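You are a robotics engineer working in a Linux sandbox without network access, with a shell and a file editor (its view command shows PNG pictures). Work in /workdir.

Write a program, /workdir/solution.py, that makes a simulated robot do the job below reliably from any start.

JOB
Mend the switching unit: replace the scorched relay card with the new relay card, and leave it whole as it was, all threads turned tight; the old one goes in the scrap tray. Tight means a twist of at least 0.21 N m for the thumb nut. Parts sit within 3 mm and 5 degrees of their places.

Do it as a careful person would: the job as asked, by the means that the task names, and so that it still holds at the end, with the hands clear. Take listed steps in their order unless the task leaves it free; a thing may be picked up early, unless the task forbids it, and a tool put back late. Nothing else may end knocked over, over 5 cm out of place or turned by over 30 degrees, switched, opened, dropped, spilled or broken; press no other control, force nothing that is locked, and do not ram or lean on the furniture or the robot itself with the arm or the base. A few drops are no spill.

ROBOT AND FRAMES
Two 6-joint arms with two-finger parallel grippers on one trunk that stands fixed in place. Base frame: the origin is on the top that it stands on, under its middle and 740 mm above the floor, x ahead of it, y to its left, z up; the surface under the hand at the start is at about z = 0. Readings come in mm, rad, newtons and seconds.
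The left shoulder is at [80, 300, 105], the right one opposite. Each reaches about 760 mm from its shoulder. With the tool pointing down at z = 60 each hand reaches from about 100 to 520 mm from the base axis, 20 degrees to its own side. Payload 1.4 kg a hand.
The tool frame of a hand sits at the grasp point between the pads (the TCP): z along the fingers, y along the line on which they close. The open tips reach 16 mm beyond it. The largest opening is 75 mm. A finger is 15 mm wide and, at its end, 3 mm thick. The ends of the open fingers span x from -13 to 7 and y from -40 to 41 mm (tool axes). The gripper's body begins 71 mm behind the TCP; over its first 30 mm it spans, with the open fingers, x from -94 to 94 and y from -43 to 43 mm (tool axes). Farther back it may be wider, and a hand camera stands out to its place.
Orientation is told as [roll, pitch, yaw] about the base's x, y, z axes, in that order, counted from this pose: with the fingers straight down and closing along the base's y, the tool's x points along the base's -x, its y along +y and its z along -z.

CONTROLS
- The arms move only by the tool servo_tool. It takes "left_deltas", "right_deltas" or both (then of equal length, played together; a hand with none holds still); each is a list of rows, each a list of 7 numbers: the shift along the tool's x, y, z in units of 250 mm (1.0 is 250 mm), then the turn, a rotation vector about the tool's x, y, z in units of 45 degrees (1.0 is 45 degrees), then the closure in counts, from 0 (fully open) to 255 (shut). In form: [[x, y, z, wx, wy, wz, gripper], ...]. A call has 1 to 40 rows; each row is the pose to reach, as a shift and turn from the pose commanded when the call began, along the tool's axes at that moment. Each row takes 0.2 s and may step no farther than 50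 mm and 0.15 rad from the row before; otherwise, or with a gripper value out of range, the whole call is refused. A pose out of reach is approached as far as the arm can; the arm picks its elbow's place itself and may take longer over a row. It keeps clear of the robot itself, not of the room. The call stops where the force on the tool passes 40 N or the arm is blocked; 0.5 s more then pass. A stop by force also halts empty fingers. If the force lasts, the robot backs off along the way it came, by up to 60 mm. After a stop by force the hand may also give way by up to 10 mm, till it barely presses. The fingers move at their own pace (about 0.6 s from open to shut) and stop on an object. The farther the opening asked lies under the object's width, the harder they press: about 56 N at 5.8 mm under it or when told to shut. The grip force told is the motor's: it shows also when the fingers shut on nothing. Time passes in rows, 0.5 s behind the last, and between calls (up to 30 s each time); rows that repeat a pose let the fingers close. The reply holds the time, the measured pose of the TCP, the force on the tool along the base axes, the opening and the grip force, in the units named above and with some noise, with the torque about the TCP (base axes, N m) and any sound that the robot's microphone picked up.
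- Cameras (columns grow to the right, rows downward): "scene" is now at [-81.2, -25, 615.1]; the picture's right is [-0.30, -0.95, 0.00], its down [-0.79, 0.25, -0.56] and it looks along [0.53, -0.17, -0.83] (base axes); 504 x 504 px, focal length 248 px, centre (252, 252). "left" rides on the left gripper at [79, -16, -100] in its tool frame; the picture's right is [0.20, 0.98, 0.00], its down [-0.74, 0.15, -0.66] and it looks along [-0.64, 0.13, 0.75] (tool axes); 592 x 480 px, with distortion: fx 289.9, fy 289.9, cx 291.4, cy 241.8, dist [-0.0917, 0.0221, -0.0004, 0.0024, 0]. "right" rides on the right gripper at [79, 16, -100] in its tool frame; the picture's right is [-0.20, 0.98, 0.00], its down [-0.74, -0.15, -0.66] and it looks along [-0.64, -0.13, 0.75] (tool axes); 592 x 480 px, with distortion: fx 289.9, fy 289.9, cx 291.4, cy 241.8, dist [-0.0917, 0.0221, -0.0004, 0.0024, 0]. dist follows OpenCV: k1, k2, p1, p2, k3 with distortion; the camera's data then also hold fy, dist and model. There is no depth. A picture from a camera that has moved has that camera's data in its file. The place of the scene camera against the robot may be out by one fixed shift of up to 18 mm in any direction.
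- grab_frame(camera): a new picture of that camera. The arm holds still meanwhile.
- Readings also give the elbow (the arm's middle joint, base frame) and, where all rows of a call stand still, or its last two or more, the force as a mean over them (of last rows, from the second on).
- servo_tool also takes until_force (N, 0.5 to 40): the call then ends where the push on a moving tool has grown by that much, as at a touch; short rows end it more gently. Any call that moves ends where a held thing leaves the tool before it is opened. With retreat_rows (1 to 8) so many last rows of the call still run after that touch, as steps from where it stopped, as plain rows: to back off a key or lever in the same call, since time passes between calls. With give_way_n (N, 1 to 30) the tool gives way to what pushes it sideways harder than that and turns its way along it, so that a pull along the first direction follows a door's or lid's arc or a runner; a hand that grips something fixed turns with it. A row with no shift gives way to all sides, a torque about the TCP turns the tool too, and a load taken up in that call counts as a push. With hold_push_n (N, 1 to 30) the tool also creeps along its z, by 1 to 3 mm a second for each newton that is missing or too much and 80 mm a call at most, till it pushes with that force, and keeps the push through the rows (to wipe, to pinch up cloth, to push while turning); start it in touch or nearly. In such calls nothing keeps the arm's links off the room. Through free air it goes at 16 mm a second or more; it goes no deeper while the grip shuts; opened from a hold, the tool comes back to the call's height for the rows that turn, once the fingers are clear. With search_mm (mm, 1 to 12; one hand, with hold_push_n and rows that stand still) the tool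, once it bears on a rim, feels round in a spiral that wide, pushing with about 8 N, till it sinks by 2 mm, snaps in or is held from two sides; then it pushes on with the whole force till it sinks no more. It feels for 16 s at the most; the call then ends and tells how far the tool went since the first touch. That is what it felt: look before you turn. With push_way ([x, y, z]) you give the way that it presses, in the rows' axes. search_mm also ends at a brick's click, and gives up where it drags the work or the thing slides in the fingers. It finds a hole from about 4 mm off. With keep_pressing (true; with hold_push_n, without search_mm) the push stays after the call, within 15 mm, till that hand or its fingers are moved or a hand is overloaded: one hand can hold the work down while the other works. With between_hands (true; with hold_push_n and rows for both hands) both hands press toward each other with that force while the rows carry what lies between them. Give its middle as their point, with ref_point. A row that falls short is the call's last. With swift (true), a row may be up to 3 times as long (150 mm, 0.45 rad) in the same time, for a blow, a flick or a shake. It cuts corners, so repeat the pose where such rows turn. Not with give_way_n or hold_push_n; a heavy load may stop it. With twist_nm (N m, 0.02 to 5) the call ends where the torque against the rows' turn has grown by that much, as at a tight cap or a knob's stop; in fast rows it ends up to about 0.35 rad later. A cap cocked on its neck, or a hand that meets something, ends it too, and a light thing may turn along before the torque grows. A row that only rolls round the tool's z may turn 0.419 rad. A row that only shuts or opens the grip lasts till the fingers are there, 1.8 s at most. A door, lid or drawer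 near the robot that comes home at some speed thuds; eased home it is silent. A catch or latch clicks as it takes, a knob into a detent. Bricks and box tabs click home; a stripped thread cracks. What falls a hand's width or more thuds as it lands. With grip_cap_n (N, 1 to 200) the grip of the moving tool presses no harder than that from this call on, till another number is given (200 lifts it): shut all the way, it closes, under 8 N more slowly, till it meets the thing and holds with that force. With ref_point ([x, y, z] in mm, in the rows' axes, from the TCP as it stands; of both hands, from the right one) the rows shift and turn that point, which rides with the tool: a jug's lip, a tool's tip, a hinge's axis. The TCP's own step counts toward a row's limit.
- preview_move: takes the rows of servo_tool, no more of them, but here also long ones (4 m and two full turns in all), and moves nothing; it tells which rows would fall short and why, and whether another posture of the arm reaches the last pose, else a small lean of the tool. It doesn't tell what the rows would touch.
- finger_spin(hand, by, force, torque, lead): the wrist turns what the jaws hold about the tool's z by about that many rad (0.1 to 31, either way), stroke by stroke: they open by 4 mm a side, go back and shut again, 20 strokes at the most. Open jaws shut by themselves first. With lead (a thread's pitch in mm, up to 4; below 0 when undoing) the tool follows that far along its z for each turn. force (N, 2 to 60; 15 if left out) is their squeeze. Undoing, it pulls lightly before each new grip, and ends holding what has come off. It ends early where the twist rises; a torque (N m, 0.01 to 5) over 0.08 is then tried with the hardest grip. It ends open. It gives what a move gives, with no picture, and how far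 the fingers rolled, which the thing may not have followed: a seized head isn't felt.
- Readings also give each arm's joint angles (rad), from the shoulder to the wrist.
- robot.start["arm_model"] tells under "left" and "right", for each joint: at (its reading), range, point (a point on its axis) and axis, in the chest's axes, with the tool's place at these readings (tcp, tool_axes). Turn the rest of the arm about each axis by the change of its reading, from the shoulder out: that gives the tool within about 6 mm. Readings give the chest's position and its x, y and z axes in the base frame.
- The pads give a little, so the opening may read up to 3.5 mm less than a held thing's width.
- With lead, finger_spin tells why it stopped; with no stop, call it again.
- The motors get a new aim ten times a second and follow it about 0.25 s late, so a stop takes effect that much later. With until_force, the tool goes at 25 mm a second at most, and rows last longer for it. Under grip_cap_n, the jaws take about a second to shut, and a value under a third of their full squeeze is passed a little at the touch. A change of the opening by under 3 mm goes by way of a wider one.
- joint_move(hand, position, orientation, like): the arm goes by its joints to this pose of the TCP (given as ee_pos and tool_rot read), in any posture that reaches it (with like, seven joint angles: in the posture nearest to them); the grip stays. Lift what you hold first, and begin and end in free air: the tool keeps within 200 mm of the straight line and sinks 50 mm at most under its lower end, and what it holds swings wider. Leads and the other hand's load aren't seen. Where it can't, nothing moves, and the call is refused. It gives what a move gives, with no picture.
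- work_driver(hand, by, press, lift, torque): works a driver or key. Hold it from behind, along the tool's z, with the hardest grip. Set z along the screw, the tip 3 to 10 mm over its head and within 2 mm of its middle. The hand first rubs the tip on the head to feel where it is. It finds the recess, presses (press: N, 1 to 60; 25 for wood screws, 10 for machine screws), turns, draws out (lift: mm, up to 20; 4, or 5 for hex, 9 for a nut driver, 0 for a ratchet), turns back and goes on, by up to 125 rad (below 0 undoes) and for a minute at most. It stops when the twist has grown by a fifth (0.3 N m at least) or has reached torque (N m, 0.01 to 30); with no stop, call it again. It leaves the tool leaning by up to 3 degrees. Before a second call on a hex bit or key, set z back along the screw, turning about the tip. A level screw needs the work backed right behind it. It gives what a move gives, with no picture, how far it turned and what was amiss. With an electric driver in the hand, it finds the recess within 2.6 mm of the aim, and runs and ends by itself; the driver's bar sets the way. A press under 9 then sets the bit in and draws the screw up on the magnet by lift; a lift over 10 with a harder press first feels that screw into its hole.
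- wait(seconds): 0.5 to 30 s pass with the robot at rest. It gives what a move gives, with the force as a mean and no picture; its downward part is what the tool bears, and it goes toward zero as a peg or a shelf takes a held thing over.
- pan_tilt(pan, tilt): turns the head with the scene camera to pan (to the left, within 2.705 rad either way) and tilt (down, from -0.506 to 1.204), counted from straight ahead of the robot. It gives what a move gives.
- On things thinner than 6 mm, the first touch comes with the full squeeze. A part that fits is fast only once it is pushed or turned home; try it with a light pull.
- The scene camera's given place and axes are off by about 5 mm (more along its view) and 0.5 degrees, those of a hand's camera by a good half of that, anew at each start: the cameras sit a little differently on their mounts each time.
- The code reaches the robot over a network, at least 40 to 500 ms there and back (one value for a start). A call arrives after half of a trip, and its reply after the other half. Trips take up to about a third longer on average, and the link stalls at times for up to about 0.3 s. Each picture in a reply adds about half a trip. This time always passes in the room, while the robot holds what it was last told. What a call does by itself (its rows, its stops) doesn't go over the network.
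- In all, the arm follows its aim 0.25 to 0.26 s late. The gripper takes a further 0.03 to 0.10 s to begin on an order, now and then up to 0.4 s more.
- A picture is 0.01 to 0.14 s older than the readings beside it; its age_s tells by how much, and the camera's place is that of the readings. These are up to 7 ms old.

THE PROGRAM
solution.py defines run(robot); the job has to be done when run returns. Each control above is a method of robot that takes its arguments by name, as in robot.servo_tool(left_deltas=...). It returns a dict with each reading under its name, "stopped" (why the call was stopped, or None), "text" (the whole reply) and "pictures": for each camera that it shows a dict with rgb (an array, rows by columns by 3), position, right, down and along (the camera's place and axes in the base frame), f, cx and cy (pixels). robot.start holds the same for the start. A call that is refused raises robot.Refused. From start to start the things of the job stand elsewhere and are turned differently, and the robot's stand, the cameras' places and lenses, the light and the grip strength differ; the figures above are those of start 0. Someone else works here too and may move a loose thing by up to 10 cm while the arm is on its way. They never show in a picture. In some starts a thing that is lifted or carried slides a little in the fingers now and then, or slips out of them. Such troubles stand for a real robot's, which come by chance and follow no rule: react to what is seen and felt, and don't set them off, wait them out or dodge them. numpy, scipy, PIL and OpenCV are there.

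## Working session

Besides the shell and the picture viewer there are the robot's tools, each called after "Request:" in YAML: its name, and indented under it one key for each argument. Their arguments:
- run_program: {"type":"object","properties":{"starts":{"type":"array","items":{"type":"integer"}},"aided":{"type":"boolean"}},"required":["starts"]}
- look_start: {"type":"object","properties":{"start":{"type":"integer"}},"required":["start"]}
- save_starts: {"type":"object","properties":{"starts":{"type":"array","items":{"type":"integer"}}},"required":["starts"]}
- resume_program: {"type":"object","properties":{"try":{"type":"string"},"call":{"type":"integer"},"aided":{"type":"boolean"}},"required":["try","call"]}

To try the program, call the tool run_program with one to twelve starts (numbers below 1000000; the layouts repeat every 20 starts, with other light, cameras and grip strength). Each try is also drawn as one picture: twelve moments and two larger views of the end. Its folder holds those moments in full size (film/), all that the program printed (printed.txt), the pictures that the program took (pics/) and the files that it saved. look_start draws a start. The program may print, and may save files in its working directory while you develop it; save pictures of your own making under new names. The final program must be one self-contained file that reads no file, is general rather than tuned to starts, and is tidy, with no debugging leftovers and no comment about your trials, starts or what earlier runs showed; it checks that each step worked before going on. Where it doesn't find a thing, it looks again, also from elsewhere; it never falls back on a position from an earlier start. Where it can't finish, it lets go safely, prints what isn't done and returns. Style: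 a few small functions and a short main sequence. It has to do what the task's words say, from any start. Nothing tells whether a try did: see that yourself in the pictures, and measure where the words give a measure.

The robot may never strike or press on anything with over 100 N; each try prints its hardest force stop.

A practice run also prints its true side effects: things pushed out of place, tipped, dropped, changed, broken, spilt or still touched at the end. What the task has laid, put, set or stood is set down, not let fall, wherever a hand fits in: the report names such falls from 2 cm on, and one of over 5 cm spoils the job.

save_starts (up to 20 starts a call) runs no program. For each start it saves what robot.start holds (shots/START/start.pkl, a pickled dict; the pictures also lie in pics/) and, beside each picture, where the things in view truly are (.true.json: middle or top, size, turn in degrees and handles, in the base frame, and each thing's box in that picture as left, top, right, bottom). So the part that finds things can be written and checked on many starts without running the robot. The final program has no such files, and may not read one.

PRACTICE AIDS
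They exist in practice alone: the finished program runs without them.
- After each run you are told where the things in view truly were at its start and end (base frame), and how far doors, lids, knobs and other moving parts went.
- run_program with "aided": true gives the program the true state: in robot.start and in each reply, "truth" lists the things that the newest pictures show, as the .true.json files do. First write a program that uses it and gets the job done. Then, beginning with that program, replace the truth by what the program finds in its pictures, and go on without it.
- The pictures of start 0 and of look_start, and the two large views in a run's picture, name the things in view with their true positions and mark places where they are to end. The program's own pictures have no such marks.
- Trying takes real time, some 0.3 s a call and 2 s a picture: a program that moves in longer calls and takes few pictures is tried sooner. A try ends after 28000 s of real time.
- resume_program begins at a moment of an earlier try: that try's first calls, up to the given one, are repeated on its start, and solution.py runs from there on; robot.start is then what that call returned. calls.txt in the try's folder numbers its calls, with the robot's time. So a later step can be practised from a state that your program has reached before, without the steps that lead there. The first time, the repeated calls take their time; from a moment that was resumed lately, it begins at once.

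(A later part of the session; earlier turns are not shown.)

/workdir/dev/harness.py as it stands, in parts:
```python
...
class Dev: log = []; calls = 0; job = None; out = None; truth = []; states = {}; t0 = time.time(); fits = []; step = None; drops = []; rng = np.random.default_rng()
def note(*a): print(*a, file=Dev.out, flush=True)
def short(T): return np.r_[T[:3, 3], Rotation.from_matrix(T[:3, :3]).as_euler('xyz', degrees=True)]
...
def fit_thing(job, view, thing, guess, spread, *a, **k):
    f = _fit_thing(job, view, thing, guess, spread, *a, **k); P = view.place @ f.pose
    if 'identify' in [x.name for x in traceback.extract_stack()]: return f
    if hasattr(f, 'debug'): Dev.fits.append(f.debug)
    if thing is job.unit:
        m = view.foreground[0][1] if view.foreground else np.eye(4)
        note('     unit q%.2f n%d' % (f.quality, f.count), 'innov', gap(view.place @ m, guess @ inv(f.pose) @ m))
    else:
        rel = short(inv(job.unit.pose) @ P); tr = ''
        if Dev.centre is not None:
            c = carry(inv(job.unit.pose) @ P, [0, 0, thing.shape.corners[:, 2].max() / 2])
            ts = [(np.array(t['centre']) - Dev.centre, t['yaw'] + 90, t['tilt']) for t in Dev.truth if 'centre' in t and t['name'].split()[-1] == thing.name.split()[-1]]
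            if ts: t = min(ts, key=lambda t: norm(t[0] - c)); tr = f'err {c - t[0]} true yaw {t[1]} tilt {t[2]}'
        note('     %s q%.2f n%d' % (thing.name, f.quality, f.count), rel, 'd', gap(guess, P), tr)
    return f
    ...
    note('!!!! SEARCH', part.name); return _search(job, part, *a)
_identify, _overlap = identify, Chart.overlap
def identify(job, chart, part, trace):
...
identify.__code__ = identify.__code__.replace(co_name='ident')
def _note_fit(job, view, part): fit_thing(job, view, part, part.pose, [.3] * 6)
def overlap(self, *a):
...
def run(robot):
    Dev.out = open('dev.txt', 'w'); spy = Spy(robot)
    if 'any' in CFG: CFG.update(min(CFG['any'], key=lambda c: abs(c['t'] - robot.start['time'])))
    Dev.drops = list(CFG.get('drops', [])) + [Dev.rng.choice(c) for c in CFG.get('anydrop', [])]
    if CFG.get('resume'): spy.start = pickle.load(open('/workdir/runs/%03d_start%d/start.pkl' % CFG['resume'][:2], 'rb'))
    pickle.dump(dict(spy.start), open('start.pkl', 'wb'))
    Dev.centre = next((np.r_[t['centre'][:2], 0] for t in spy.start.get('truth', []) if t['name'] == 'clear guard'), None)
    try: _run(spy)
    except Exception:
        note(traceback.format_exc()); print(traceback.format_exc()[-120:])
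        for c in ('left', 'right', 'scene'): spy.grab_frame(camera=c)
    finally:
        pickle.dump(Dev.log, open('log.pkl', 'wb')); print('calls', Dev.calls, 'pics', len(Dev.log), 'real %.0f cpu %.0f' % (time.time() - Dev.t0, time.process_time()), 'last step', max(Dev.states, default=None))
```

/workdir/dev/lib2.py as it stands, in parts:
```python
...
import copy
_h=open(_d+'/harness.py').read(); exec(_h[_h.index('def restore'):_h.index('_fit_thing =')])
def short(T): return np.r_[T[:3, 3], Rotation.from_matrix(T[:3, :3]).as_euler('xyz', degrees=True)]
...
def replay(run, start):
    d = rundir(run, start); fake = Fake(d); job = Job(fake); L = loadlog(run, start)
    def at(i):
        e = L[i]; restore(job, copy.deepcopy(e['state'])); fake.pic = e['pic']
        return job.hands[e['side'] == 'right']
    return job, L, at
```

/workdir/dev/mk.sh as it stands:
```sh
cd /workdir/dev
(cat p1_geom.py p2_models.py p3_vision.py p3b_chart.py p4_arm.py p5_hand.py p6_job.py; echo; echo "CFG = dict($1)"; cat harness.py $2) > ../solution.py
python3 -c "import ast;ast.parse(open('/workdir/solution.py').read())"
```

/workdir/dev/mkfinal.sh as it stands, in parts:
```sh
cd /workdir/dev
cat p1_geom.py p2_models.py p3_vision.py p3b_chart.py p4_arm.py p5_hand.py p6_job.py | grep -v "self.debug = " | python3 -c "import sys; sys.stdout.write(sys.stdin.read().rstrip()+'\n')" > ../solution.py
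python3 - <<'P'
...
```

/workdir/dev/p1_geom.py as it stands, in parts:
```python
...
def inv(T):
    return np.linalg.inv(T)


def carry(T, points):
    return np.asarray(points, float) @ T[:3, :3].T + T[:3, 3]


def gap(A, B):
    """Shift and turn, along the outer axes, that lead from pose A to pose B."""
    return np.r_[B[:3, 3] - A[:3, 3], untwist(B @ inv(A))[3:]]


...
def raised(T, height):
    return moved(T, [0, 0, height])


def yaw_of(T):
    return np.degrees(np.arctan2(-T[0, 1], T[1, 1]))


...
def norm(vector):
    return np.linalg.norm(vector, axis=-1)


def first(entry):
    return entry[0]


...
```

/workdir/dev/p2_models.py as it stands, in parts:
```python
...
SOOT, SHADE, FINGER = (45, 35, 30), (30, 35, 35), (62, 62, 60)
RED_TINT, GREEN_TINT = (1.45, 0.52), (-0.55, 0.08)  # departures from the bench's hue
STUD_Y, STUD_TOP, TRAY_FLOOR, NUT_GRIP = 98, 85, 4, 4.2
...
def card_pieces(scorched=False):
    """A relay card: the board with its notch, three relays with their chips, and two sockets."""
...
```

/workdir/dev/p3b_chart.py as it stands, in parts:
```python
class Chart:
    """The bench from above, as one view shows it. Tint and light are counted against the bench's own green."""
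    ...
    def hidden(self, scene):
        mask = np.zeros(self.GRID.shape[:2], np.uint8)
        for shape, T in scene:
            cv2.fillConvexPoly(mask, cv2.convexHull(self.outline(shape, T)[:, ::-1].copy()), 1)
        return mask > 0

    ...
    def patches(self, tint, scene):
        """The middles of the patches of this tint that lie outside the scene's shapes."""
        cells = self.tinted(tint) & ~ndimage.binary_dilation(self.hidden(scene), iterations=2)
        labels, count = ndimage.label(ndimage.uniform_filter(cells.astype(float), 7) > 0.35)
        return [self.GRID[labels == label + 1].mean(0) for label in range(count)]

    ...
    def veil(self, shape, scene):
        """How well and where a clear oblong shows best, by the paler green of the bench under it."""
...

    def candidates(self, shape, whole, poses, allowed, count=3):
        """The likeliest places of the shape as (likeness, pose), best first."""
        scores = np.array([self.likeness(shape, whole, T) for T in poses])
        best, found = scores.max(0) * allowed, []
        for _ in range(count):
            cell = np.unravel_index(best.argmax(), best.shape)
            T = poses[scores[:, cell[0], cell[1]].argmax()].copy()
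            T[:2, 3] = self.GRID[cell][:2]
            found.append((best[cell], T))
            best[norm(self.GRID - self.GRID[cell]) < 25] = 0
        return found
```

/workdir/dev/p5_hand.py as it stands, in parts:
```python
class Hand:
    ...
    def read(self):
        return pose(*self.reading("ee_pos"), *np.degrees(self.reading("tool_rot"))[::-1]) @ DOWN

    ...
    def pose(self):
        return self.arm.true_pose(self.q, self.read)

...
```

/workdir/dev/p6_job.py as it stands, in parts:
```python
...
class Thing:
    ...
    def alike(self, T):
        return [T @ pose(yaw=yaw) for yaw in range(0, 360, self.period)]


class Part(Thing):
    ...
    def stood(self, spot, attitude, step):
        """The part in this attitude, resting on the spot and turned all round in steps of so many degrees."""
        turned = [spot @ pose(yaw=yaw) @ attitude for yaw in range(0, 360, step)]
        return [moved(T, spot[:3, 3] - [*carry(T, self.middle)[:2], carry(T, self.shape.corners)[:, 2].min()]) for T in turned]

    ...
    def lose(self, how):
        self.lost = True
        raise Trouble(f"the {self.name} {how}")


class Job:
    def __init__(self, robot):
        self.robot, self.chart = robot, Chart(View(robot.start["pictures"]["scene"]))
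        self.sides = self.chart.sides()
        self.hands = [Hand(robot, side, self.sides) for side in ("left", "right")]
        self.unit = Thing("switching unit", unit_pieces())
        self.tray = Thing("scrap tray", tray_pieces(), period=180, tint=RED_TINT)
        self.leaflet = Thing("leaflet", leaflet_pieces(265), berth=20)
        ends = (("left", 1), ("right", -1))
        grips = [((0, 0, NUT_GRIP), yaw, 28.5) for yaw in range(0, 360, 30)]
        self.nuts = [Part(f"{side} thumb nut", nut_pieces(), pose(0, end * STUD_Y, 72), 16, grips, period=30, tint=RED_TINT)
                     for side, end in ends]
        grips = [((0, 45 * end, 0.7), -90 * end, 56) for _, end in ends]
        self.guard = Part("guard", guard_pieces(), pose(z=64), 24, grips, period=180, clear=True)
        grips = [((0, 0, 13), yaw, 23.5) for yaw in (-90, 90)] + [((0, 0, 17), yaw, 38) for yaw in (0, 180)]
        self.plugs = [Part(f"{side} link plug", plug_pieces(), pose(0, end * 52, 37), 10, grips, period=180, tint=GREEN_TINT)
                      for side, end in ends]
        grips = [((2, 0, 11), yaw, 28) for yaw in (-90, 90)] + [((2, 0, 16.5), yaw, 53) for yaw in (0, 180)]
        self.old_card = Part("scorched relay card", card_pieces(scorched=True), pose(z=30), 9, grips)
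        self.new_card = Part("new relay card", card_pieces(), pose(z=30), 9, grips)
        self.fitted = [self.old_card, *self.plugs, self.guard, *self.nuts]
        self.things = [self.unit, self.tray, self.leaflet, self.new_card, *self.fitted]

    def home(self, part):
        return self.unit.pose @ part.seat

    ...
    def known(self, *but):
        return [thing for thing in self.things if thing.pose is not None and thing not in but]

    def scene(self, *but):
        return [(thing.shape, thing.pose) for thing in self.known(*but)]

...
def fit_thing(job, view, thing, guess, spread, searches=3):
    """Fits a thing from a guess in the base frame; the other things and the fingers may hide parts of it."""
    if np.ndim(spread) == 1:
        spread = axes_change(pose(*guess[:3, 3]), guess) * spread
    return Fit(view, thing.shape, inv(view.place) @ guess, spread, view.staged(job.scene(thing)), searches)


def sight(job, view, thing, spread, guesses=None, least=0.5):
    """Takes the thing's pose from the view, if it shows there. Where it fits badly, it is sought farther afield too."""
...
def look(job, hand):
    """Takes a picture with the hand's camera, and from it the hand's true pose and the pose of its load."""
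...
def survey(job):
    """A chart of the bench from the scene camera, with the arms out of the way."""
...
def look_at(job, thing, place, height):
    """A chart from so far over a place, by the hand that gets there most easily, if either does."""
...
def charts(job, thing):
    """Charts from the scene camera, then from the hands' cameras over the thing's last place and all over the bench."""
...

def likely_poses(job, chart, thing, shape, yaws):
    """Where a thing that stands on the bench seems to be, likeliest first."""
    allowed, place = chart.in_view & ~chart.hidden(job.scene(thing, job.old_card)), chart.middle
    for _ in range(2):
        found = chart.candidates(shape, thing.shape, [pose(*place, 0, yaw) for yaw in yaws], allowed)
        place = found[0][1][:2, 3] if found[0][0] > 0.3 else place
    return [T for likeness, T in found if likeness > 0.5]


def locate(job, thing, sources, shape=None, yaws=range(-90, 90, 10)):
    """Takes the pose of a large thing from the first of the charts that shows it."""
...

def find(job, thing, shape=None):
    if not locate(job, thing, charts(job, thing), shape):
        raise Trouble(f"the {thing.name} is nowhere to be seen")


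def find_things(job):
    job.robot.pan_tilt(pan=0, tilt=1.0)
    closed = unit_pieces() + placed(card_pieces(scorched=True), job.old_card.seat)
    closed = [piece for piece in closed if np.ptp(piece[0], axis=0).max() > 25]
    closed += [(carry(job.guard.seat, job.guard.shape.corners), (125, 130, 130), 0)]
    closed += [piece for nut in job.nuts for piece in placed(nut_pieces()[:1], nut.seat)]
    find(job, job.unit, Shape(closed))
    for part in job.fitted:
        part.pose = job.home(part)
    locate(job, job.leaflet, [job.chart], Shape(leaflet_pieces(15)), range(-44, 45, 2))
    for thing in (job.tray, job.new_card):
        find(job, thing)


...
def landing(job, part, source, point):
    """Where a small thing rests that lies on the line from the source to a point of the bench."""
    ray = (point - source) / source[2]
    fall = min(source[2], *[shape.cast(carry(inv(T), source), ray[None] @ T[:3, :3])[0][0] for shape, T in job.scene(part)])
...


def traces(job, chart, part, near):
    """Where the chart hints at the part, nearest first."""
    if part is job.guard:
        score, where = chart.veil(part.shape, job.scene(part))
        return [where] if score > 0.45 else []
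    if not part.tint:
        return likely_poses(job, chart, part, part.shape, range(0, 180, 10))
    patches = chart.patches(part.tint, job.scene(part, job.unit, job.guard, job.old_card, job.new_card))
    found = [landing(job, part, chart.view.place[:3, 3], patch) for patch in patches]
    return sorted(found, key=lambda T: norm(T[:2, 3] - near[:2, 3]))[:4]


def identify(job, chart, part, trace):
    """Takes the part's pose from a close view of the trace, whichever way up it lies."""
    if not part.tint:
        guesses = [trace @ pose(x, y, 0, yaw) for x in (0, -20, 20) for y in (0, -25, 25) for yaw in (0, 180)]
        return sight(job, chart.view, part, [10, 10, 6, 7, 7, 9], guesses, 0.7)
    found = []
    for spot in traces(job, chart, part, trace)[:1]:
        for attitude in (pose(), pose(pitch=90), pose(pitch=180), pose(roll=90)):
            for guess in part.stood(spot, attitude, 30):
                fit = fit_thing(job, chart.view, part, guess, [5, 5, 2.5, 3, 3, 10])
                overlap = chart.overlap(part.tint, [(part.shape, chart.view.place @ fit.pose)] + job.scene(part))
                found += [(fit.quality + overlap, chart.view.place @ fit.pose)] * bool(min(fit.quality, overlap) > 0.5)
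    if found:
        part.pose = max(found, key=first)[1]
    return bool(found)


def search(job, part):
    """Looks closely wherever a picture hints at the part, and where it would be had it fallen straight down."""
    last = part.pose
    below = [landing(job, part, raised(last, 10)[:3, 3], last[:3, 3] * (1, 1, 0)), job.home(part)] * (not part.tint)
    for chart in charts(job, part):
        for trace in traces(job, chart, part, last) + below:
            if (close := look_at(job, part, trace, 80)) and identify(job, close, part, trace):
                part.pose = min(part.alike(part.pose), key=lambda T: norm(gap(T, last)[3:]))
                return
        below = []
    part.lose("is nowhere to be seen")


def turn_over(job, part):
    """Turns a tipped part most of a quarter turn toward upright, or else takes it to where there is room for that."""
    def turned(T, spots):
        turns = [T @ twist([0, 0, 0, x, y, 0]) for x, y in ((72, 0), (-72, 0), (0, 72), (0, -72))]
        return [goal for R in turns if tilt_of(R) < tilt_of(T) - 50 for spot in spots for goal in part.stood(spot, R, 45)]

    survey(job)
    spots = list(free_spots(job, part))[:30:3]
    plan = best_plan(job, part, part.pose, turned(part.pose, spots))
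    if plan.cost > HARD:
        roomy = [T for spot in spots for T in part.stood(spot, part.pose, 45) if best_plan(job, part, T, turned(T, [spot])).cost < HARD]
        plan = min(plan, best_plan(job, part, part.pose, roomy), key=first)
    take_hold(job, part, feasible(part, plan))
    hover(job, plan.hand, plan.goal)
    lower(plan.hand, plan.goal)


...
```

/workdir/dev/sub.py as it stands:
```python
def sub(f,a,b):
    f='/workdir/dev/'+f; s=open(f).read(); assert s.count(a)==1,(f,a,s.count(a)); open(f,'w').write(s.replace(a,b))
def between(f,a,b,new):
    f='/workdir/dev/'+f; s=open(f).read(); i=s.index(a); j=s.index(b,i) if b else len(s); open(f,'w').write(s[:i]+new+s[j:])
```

View /workdir/pics/a.png

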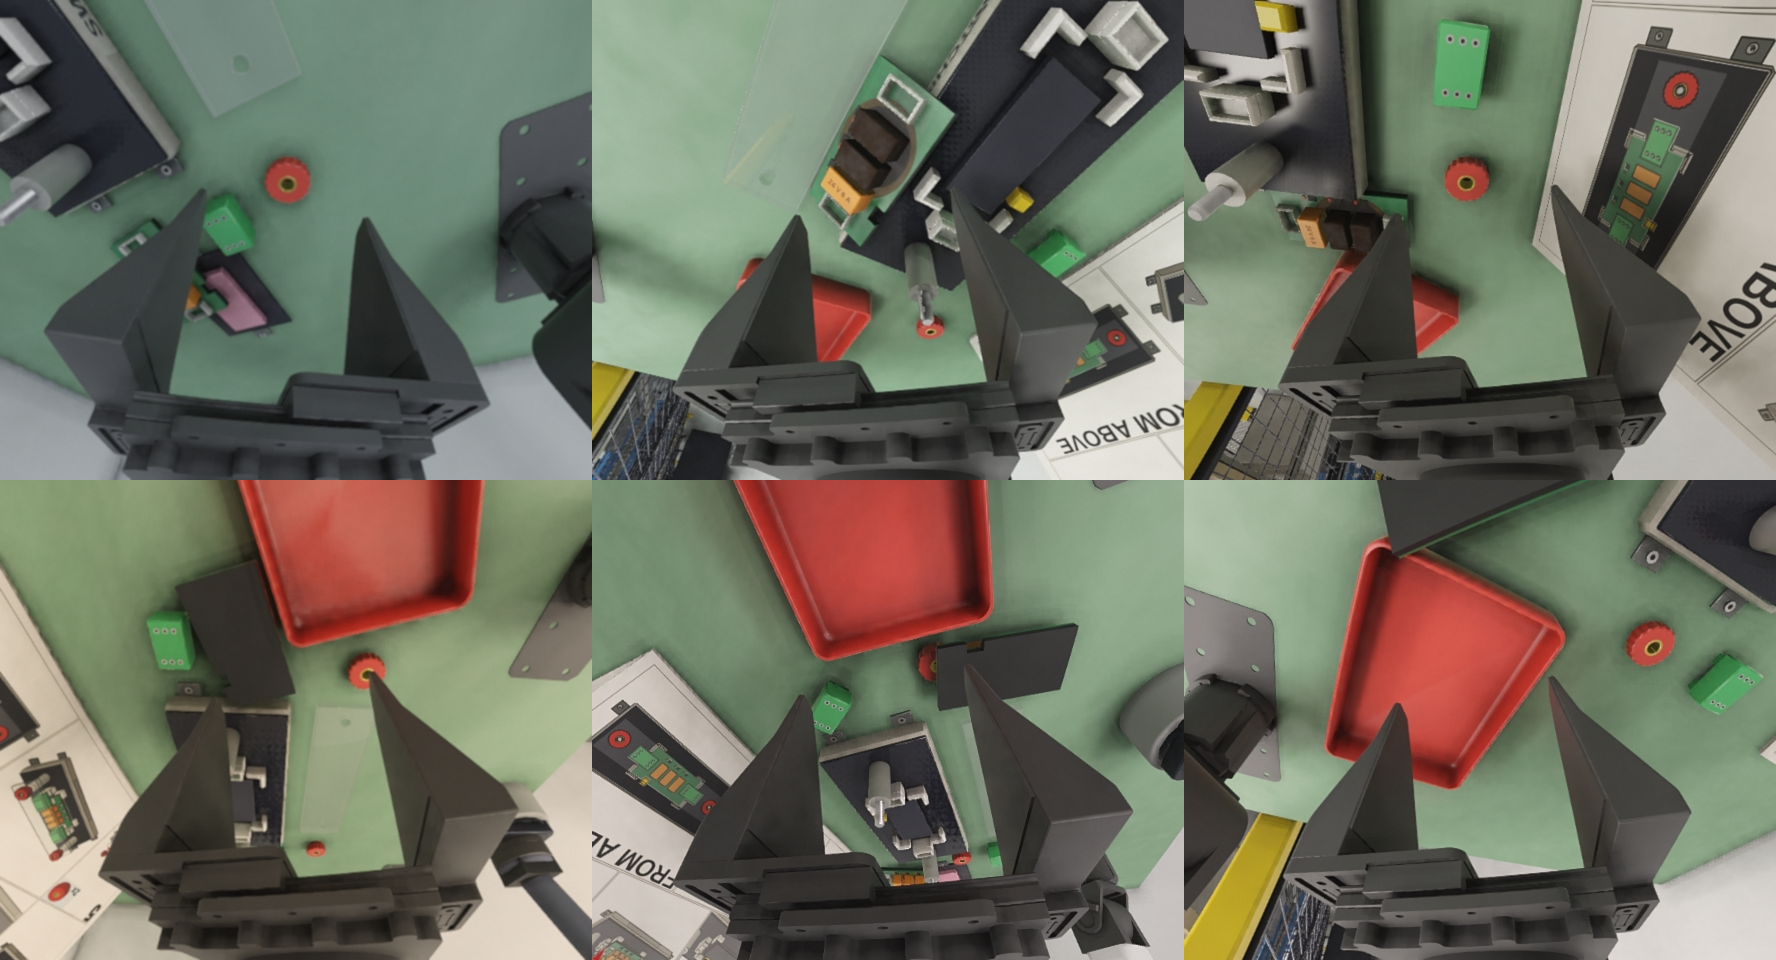

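```bash
cd /workdir/dev; cat > e5.py <<'E'
from sub import *
sub('p2_models.py','RED_TINT, GREEN_TINT = (1.45, 0.52), (-0.55, 0.08)','RED_TINT, GREEN_TINT, ORANGE_TINT = (1.45, 0.52), (-0.55, 0.08), (0.87, 0.66)')
sub('p6_job.py','''card_pieces(scorched=True), pose(z=30), 9, grips)
''','''card_pieces(scorched=True), pose(z=30), 9, grips, tint=ORANGE_TINT)
''')
sub('p6_job.py','''card_pieces(), pose(z=30), 9, grips)
''','''card_pieces(), pose(z=30), 9, grips, tint=ORANGE_TINT)
''')
between('p6_job.py','def traces(','def turn_over','''def traces(job, chart, part, near):
    """Where the chart hints at the part, nearest first."""
    if part is job.guard:
        score, where = chart.veil(part.shape, job.scene(part))
        return [where] if score > 0.45 else []
    lookalikes = [(thing.shape, thing.pose) for thing in job.known(part) if thing.tint == part.tint or thing is job.leaflet]
    found = [landing(job, part, chart.view.place[:3, 3], patch) for patch in chart.patches(part.tint, lookalikes)]
    return sorted(found, key=lambda T: norm(T[:2, 3] - near[:2, 3]))[:4]


def identify_guard(job, chart, guard, trace):
    guesses = [trace @ pose(x, y, 0, yaw) for x in (0, -20, 20) for y in (0, -25, 25) for yaw in (0, 180)]
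    return sight(job, chart.view, guard, [10, 10, 6, 7, 7, 9], guesses, 0.7)


def identify_card(job, chart, card, trace):
    """Takes the card's pose from a close view of its sound relays, whether it lies flat or is propped up."""
    attitudes = [pose()] + [pose(**{axis: tilt}) for axis in ("pitch", "roll") for tilt in (-25, 25)]
    guesses = [T @ pose(y=19 * (card is job.old_card)) for spot in traces(job, chart, card, trace)[:1]
               for attitude in attitudes for T in card.stood(spot, attitude, 30)]
    return guesses and sight(job, chart.view, card, [7, 7, 7, 8, 8, 9], guesses, 0.55)


def identify_small(job, chart, part, trace):
    """Takes the pose of a nut or a plug from a close view of its colour, whichever way up it lies."""
    found = []
    for spot in traces(job, chart, part, trace)[:1]:
        for attitude in (pose(), pose(pitch=90), pose(pitch=180), pose(roll=90)):
            for guess in part.stood(spot, attitude, 30):
                fit = fit_thing(job, chart.view, part, guess, [5, 5, 2.5, 3, 3, 10])
                overlap = chart.overlap(part.tint, [(part.shape, chart.view.place @ fit.pose)] + job.scene(part))
                found += [(fit.quality + overlap, chart.view.place @ fit.pose)] * bool(min(fit.quality, overlap) > 0.5)
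    if found:
        part.pose = max(found, key=first)[1]
    return bool(found)


def search(job, part):
    """Looks closely wherever a picture hints at the part. The clear guard may also lie unseen on the unit."""
    identify = {None: identify_guard, ORANGE_TINT: identify_card}.get(part.tint, identify_small)
    last = part.pose
    unseen = [landing(job, part, raised(last, 10)[:3, 3], last[:3, 3] * (1, 1, 0)), job.home(part)] * (part is job.guard)
    for chart in charts(job, part):
        for trace in traces(job, chart, part, last) + unseen:
            if (close := look_at(job, part, trace, 80)) and identify(job, close, part, trace):
                part.pose = min(part.alike(part.pose), key=lambda T: norm(gap(T, last)[3:]))
                return
        unseen = []
    part.lose("is nowhere to be seen")


''')
between('p6_job.py','def likely_poses(','def find(','''def locate(job, chart, thing, shape, yaws=range(-90, 90, 10)):
    """Takes the pose of a large thing that stands on the bench from the chart, if this shape of it shows there."""
    allowed, place = chart.in_view & ~chart.hidden(job.scene(thing, job.old_card)), chart.middle
    for _ in range(2):
        likeness, found = chart.likeliest(shape, thing.shape, [pose(*place, 0, yaw) for yaw in yaws], allowed)
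        place = found[:2, 3] if likeness > 0.3 else place
    if likeness > 0.5:
        thing.pose = found
        sight(job, chart.view, thing, [8, 8, 0.01, 0.01, 0.01, 6], least=0.3)
    return likeness > 0.5


''')
sub('p6_job.py','    if not locate(job, thing, charts(job, thing), shape):','    if not any(locate(job, chart, thing, shape or thing.shape) for chart in charts(job, thing)):')
sub('p6_job.py','locate(job, job.leaflet, [job.chart], Shape','locate(job, job.chart, job.leaflet, Shape')
between('p3b_chart.py','    def candidates(',None,'''    def likeliest(self, shape, whole, poses, allowed):
        """The best likeness of the shape on the allowed cells, and its pose there."""
        scores = np.array([self.likeness(shape, whole, T) for T in poses]) * allowed
        turn, *cell = np.unravel_index(scores.argmax(), scores.shape)
        return scores.max(), pose(*self.GRID[tuple(cell)], yaw_of(poses[turn]))


''')
sub('harness.py',"if 'identify' in [x.name for x in traceback.extract_stack()]: return f","if any(x.name.startswith('identify') for x in traceback.extract_stack()): return f")
between('harness.py','_identify, _overlap =','def _note_fit','''_overlap = Chart.overlap
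def _wrap_identify(f):
    def ident(job, chart, part, trace):
        ok = f(job, chart, part, trace); note('     identify', bool(ok), 'trace', short(inv(job.unit.pose) @ trace)[:3], Dev.centre is not None and [(np.array(t['centre']) - Dev.centre, t['yaw'], t['tilt']) for t in Dev.truth if 'centre' in t and t['name'].split()[-1] == part.name.split()[-1]])
        if ok: _note_fit(job, chart.view, part)
        return ok
    return ident
identify_guard, identify_card, identify_small = map(_wrap_identify, (identify_guard, identify_card, identify_small))
''')
E
python3 e5.py; cat > t38.py <<'E'
from lib2 import *
for s in map(int,sys.argv[1:]):
    job,L,at=replay(30,s)
    c0=next(np.r_[t['centre'][:2],0] for t in job.robot.start['truth'] if t['name']=='clear guard')
    for name,tn,part in (('scorched relay card','scorched relay card',job.old_card),('new relay card','relay card',job.new_card)):
        idx=[i for i,e in enumerate(L) if 'search' in e['tag'] and e['state']['things'][name]['lost']][:3]
        for i in idx:
            h=at(i)
            for x in job.hands: x.resting=True
            t=next((t for t in L[i]['truth'] if t['name']==tn),None)
            if not t: continue
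            p=carry(job.unit.pose,np.array(t['centre'])-c0)
            if L[i]['side']=='scene':
                ch=survey(job); print(s,i,name,'true',p.round(),t['yaw']+90,t['tilt'],'traces',[T[:3,3].round() for T in traces(job,ch,part,part.pose)])
            else:
                t0=time.process_time(); ch=Chart(look(job,h)); ok=identify_card(job,ch,part,pose(*p))
                f=fit_thing(job,ch.view,part,part.pose,[.3]*6)
                print('     ',i,ok,'%.2f'%f.quality,(carry(part.pose,[0,0,11.5])-p).round(),short(part.pose)[3:].round(),'%.0fs'%(time.process_time()-t0),flush=True)
E
(python3 t38.py 156 157 160 161 159 > o1.txt & python3 t38.py 162 153 158 163 152 154 155 > o2.txt; wait); cat o1.txt o2.txt
```

```text
156 43 scorched relay card true [424. -42.  31.] 269.0 24 traces [array([376., -16.,  24.]), array([440., -48.,   0.])]
      44 [] 0.00 [-100. -100.   87.] [-1. -0. -2.] 0s
      45 [] 0.00 [-100. -100.   87.] [-1. -0. -2.] 0s
157 43 scorched relay card true [ 266. -108.   25.] 0.0 38 traces [array([ 276., -127.,    0.]), array([360., -80.,  24.]), array([ 416., -246.,   15.])]
      44 True 0.74 [ 1.  0. -0.] [ -1. -36.  -0.] 11s
      45 [] 0.00 [ 48. -80.  92.] [-1. -0.  1.] 0s
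160 43 scorched relay card true [ 289. -243.   13.] -88.0 4 traces [array([ 276., -254.,    0.]), array([ 280., -114.,   24.])]
      44 False 0.05 [  2. -59. 104.] [  0.  -0. -20.] 21s
      45 True 0.82 [ 1. -0.  1.] [ -0.   5. -88.] 11s
161 43 scorched relay card true [254. -51.  27.] 7.0 18 traces [array([268., -72.,   0.]), array([366., -22.,  24.])]
      44 True 0.81 [ 1.  1. -1.] [  0. -18.   7.] 11s
159 57 new relay card true [387.  68.  11.] 23.0 0 traces [array([396.,  71.,   0.]), array([316., -56.,  24.])]
      58 True 0.85 [1. 1. 0.] [-1.  0. 23.] 11s
162 43 scorched relay card true [207. -46.  19.] 20.0 8 traces [array([217., -67.,   0.]), array([364.,  51.,  24.])]
      44 True 0.73 [ 1. -0. -1.] [ 8. -3. 19.] 11s
153 51 new relay card true [382. 281.  19.] -31.0 10 traces [array([394., 286.,   0.]), array([373.,  -1.,  24.])]
      52 True 0.88 [-1.  0.  0.] [ -5.   8. -30.] 11s
158 49 new relay card true [338.  93.  29.] 17.0 20 traces [array([316., -72.,  24.]), array([356., 101.,   0.])]
      50 True 0.93 [ 0.  1. -1.] [-18.   5.  16.] 12s
163 49 new relay card true [278. 229.  13.] 104.0 4 traces [array([281., 238.,   0.]), array([375.,  51.,  24.])]
      50 True 0.95 [ 0.  1. -1.] [  0.   5. 105.] 12s
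152 43 scorched relay card true [ 331. -228.   11.] 197.0 180 traces [array([374., -66.,  24.])]
      44 [] 0.00 [-35. -12. 107.] [-0. -1. 13.] 0s
      45 [] 0.00 [-35. -12. 107.] [-0. -1. 13.] 0s
154 43 scorched relay card true [ 175. -102.   14.] 78.0 174 traces [array([325.,  41.,  24.]), array([  -0., -502.,    0.])]
      44 [] 0.00 [ 72. -60. 103.] [-0. -1. -5.] 0s
      45 [] 0.05 [ 72. -60. 103.] [-0. -1. -5.] 0s
155 43 scorched relay card true [202. -89.  23.] -46.0 144 traces [array([ 340., -130.,   15.]), array([368.,  21.,  24.])]
      44 [] 0.00 [ 33. -89.  93.] [ 0. -0. -2.] 0s
      45 [] 0.00 [ 33. -89.  93.] [ 0. -0. -2.] 0s
```

```bash
cd /workdir/dev; for s in 156 157 160; do grep -m1 -B1 "PIC 43 " ../runs/030_start$s/dev.txt | cut -c1-60; done; for s in 156 157 160; do n=$(grep -m1 "PIC 43 " ../runs/030_start$s/dev.txt | cut -d' ' -f1); sed -n ${n}p ../runs/030_start$s/calls.txt; done
cat > mkany.py <<'E'
# mkany.py run step stop start:pic ...
import sys,subprocess,re
run,step,stop=map(int,sys.argv[1:4]); cfg=[]
for a in sys.argv[4:]:
    s,p=map(int,a.split(':')); d='/workdir/runs/%03d_start%d/'%(run,s)
    n=int(re.search(r'(\d+) PIC %d '%p,open(d+'dev.txt').read())[1]); t=float(open(d+'calls.txt').read().splitlines()[n-1].split()[1])
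    cfg.append(dict(t=t,resume=(run,s,step),pic=p,stop=stop)); print(s,'call',n,'t',t)
subprocess.run(['sh','mk.sh','any=%r'%cfg])
E
python3 mkany.py 30 9 10 156:43 157:43 160:43
```

```text
!!!! SEARCH scorched relay card
258 PIC 43 scene survey<charts<search<search
!!!! SEARCH scorched relay card
261 PIC 43 scene survey<charts<search<search
!!!! SEARCH scorched relay card
258 PIC 43 scene survey<charts<search<search
258 531.9 s grab_frame
261 467.2 s grab_frame
258 527.5 s grab_frame
156 call 258 t 531.9
157 call 261 t 467.2
160 call 258 t 527.5
```

Request:
resume_program:
  try: "030_start156"
  call: 258
  aided: true

```text
start 156: the program ran to its end; ended at 666 s after 48 calls; force stops 0; side effects: none; picture: runs/032_start156/film.png
truly, at the start (base frame, mm): relay card middle [363.0, 220.0, 20.0], turned 97.0 degrees; clear guard middle [338.0, 8.0, 68.0], turned -90.0 degrees; link plug middle [338.0, 60.0, 50.0], turned -90.0 degrees; thumb nut middle [338.0, 106.0, 79.0], turned -90.0 degrees; link plug middle [338.0, -44.0, 50.0], turned -90.0 degrees; thumb nut middle [338.0, -90.0, 79.0], turned -90.0 degrees; scorched relay card middle [338.0, 8.0, 41.0], turned -90.0 degrees; scrap tray top [276.0, -307.0, 4.0], turned -94.0 degrees; scrap tray middle [276.0, -307.0, 15.0], turned -94.0 degrees; leaflet middle [591.0, -100.0, 133.0], turned -81.0 degrees
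truly, at the end (base frame, mm): relay card middle [363.0, 220.0, 20.0], turned 97.0 degrees; clear guard middle [225.0, 10.0, 4.0], turned -90.0 degrees; link plug middle [282.0, 192.0, 13.0], turned -90.0 degrees; thumb nut middle [230.0, 180.0, 8.0], turned 52.0 degrees; link plug middle [302.0, -182.0, 13.0], turned -90.0 degrees; thumb nut middle [228.0, -155.0, 8.0], turned 157.0 degrees; scorched relay card middle [277.0, -307.0, 15.0], turned -95.0 degrees; scrap tray top [276.0, -307.0, 4.0], turned -94.0 degrees; scrap tray middle [276.0, -307.0, 15.0], turned -94.0 degrees; leaflet middle [591.0, -100.0, 133.0], turned -81.0 degrees
The switching unit is mended.
calls 306 pics 15 real 413 cpu 106 last step 10
```

Request:
resume_program:
  try: "030_start157"
  call: 261
  aided: true

```text
start 157: the program ran to its end; ended at 578 s after 45 calls; force stops 0; side effects: none; picture: runs/033_start157/film.png
truly, at the start (base frame, mm): relay card middle [420.0, 272.0, 11.0], turned 95.0 degrees; clear guard middle [338.0, -42.0, 68.0], turned -90.0 degrees; link plug middle [338.0, 10.0, 50.0], turned -90.0 degrees; thumb nut middle [338.0, 56.0, 79.0], turned -90.0 degrees; link plug middle [338.0, -94.0, 50.0], turned -90.0 degrees; thumb nut middle [338.0, -140.0, 79.0], turned -90.0 degrees; scorched relay card middle [338.0, -42.0, 41.0], turned -90.0 degrees; scrap tray top [292.0, -310.0, 4.0], turned -85.0 degrees; scrap tray middle [292.0, -310.0, 15.0], turned -85.0 degrees; leaflet middle [596.0, -39.0, 133.0], turned -94.0 degrees
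truly, at the end (base frame, mm): relay card middle [420.0, 272.0, 11.0], turned 95.0 degrees; clear guard middle [220.0, -49.0, 4.0], turned -91.0 degrees; link plug middle [288.0, 133.0, 13.0], turned -89.0 degrees; thumb nut middle [228.0, 121.0, 8.0], turned 51.0 degrees; link plug middle [444.0, -94.0, 13.0], turned -90.0 degrees; thumb nut middle [423.0, -237.0, 8.0], turned 8.0 degrees; scorched relay card middle [293.0, -310.0, 15.0], turned -85.0 degrees; scrap tray top [292.0, -310.0, 4.0], turned -85.0 degrees; scrap tray middle [292.0, -310.0, 15.0], turned -85.0 degrees
Mishap: the right hand was held up on its way.
The switching unit is mended.
calls 306 pics 14 real 317 cpu 40 last step 10
```

Request:
resume_program:
  try: "030_start160"
  call: 258
  aided: true

```text
start 160: the program ran to its end; ended at 592 s after 25 calls; force stops 0; side effects: none; picture: runs/034_start160/film.png
truly, at the start (base frame, mm): relay card middle [286.0, 124.0, 18.0], turned 172.0 degrees; clear guard middle [238.0, -92.0, 68.0], turned -90.0 degrees; link plug middle [238.0, -40.0, 50.0], turned -90.0 degrees; thumb nut middle [238.0, 6.0, 79.0], turned -90.0 degrees; link plug middle [238.0, -144.0, 50.0], turned -90.0 degrees; thumb nut middle [238.0, -190.0, 79.0], turned -90.0 degrees; scorched relay card middle [238.0, -92.0, 41.0], turned -90.0 degrees; scrap tray top [285.0, -374.0, 4.0], turned -117.0 degrees; scrap tray middle [285.0, -374.0, 15.0], turned -117.0 degrees; leaflet middle [494.0, -28.0, 133.0], turned -83.0 degrees
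truly, at the end (base frame, mm): relay card middle [286.0, 124.0, 18.0], turned 172.0 degrees; clear guard middle [136.0, 81.0, 4.0], turned -90.0 degrees; link plug middle [350.0, -39.0, 13.0], turned -90.0 degrees; thumb nut middle [209.0, 85.0, 8.0], turned 37.0 degrees; link plug middle [349.0, -127.0, 13.0], turned -89.0 degrees; thumb nut middle [362.0, -195.0, 8.0], turned 38.0 degrees; scorched relay card middle [286.0, -384.0, 15.0], turned -117.0 degrees; scrap tray top [286.0, -382.0, 4.0], turned -117.0 degrees; scrap tray middle [286.0, -382.0, 15.0], turned -117.0 degrees; leaflet middle [494.0, -28.0, 133.0], turned -83.0 degrees
The switching unit is mended.
calls 283 pics 9 real 318 cpu 22 last step 10
```

```bash
cd /workdir/dev; sh mk.sh ""
```

```text
(no output)
```

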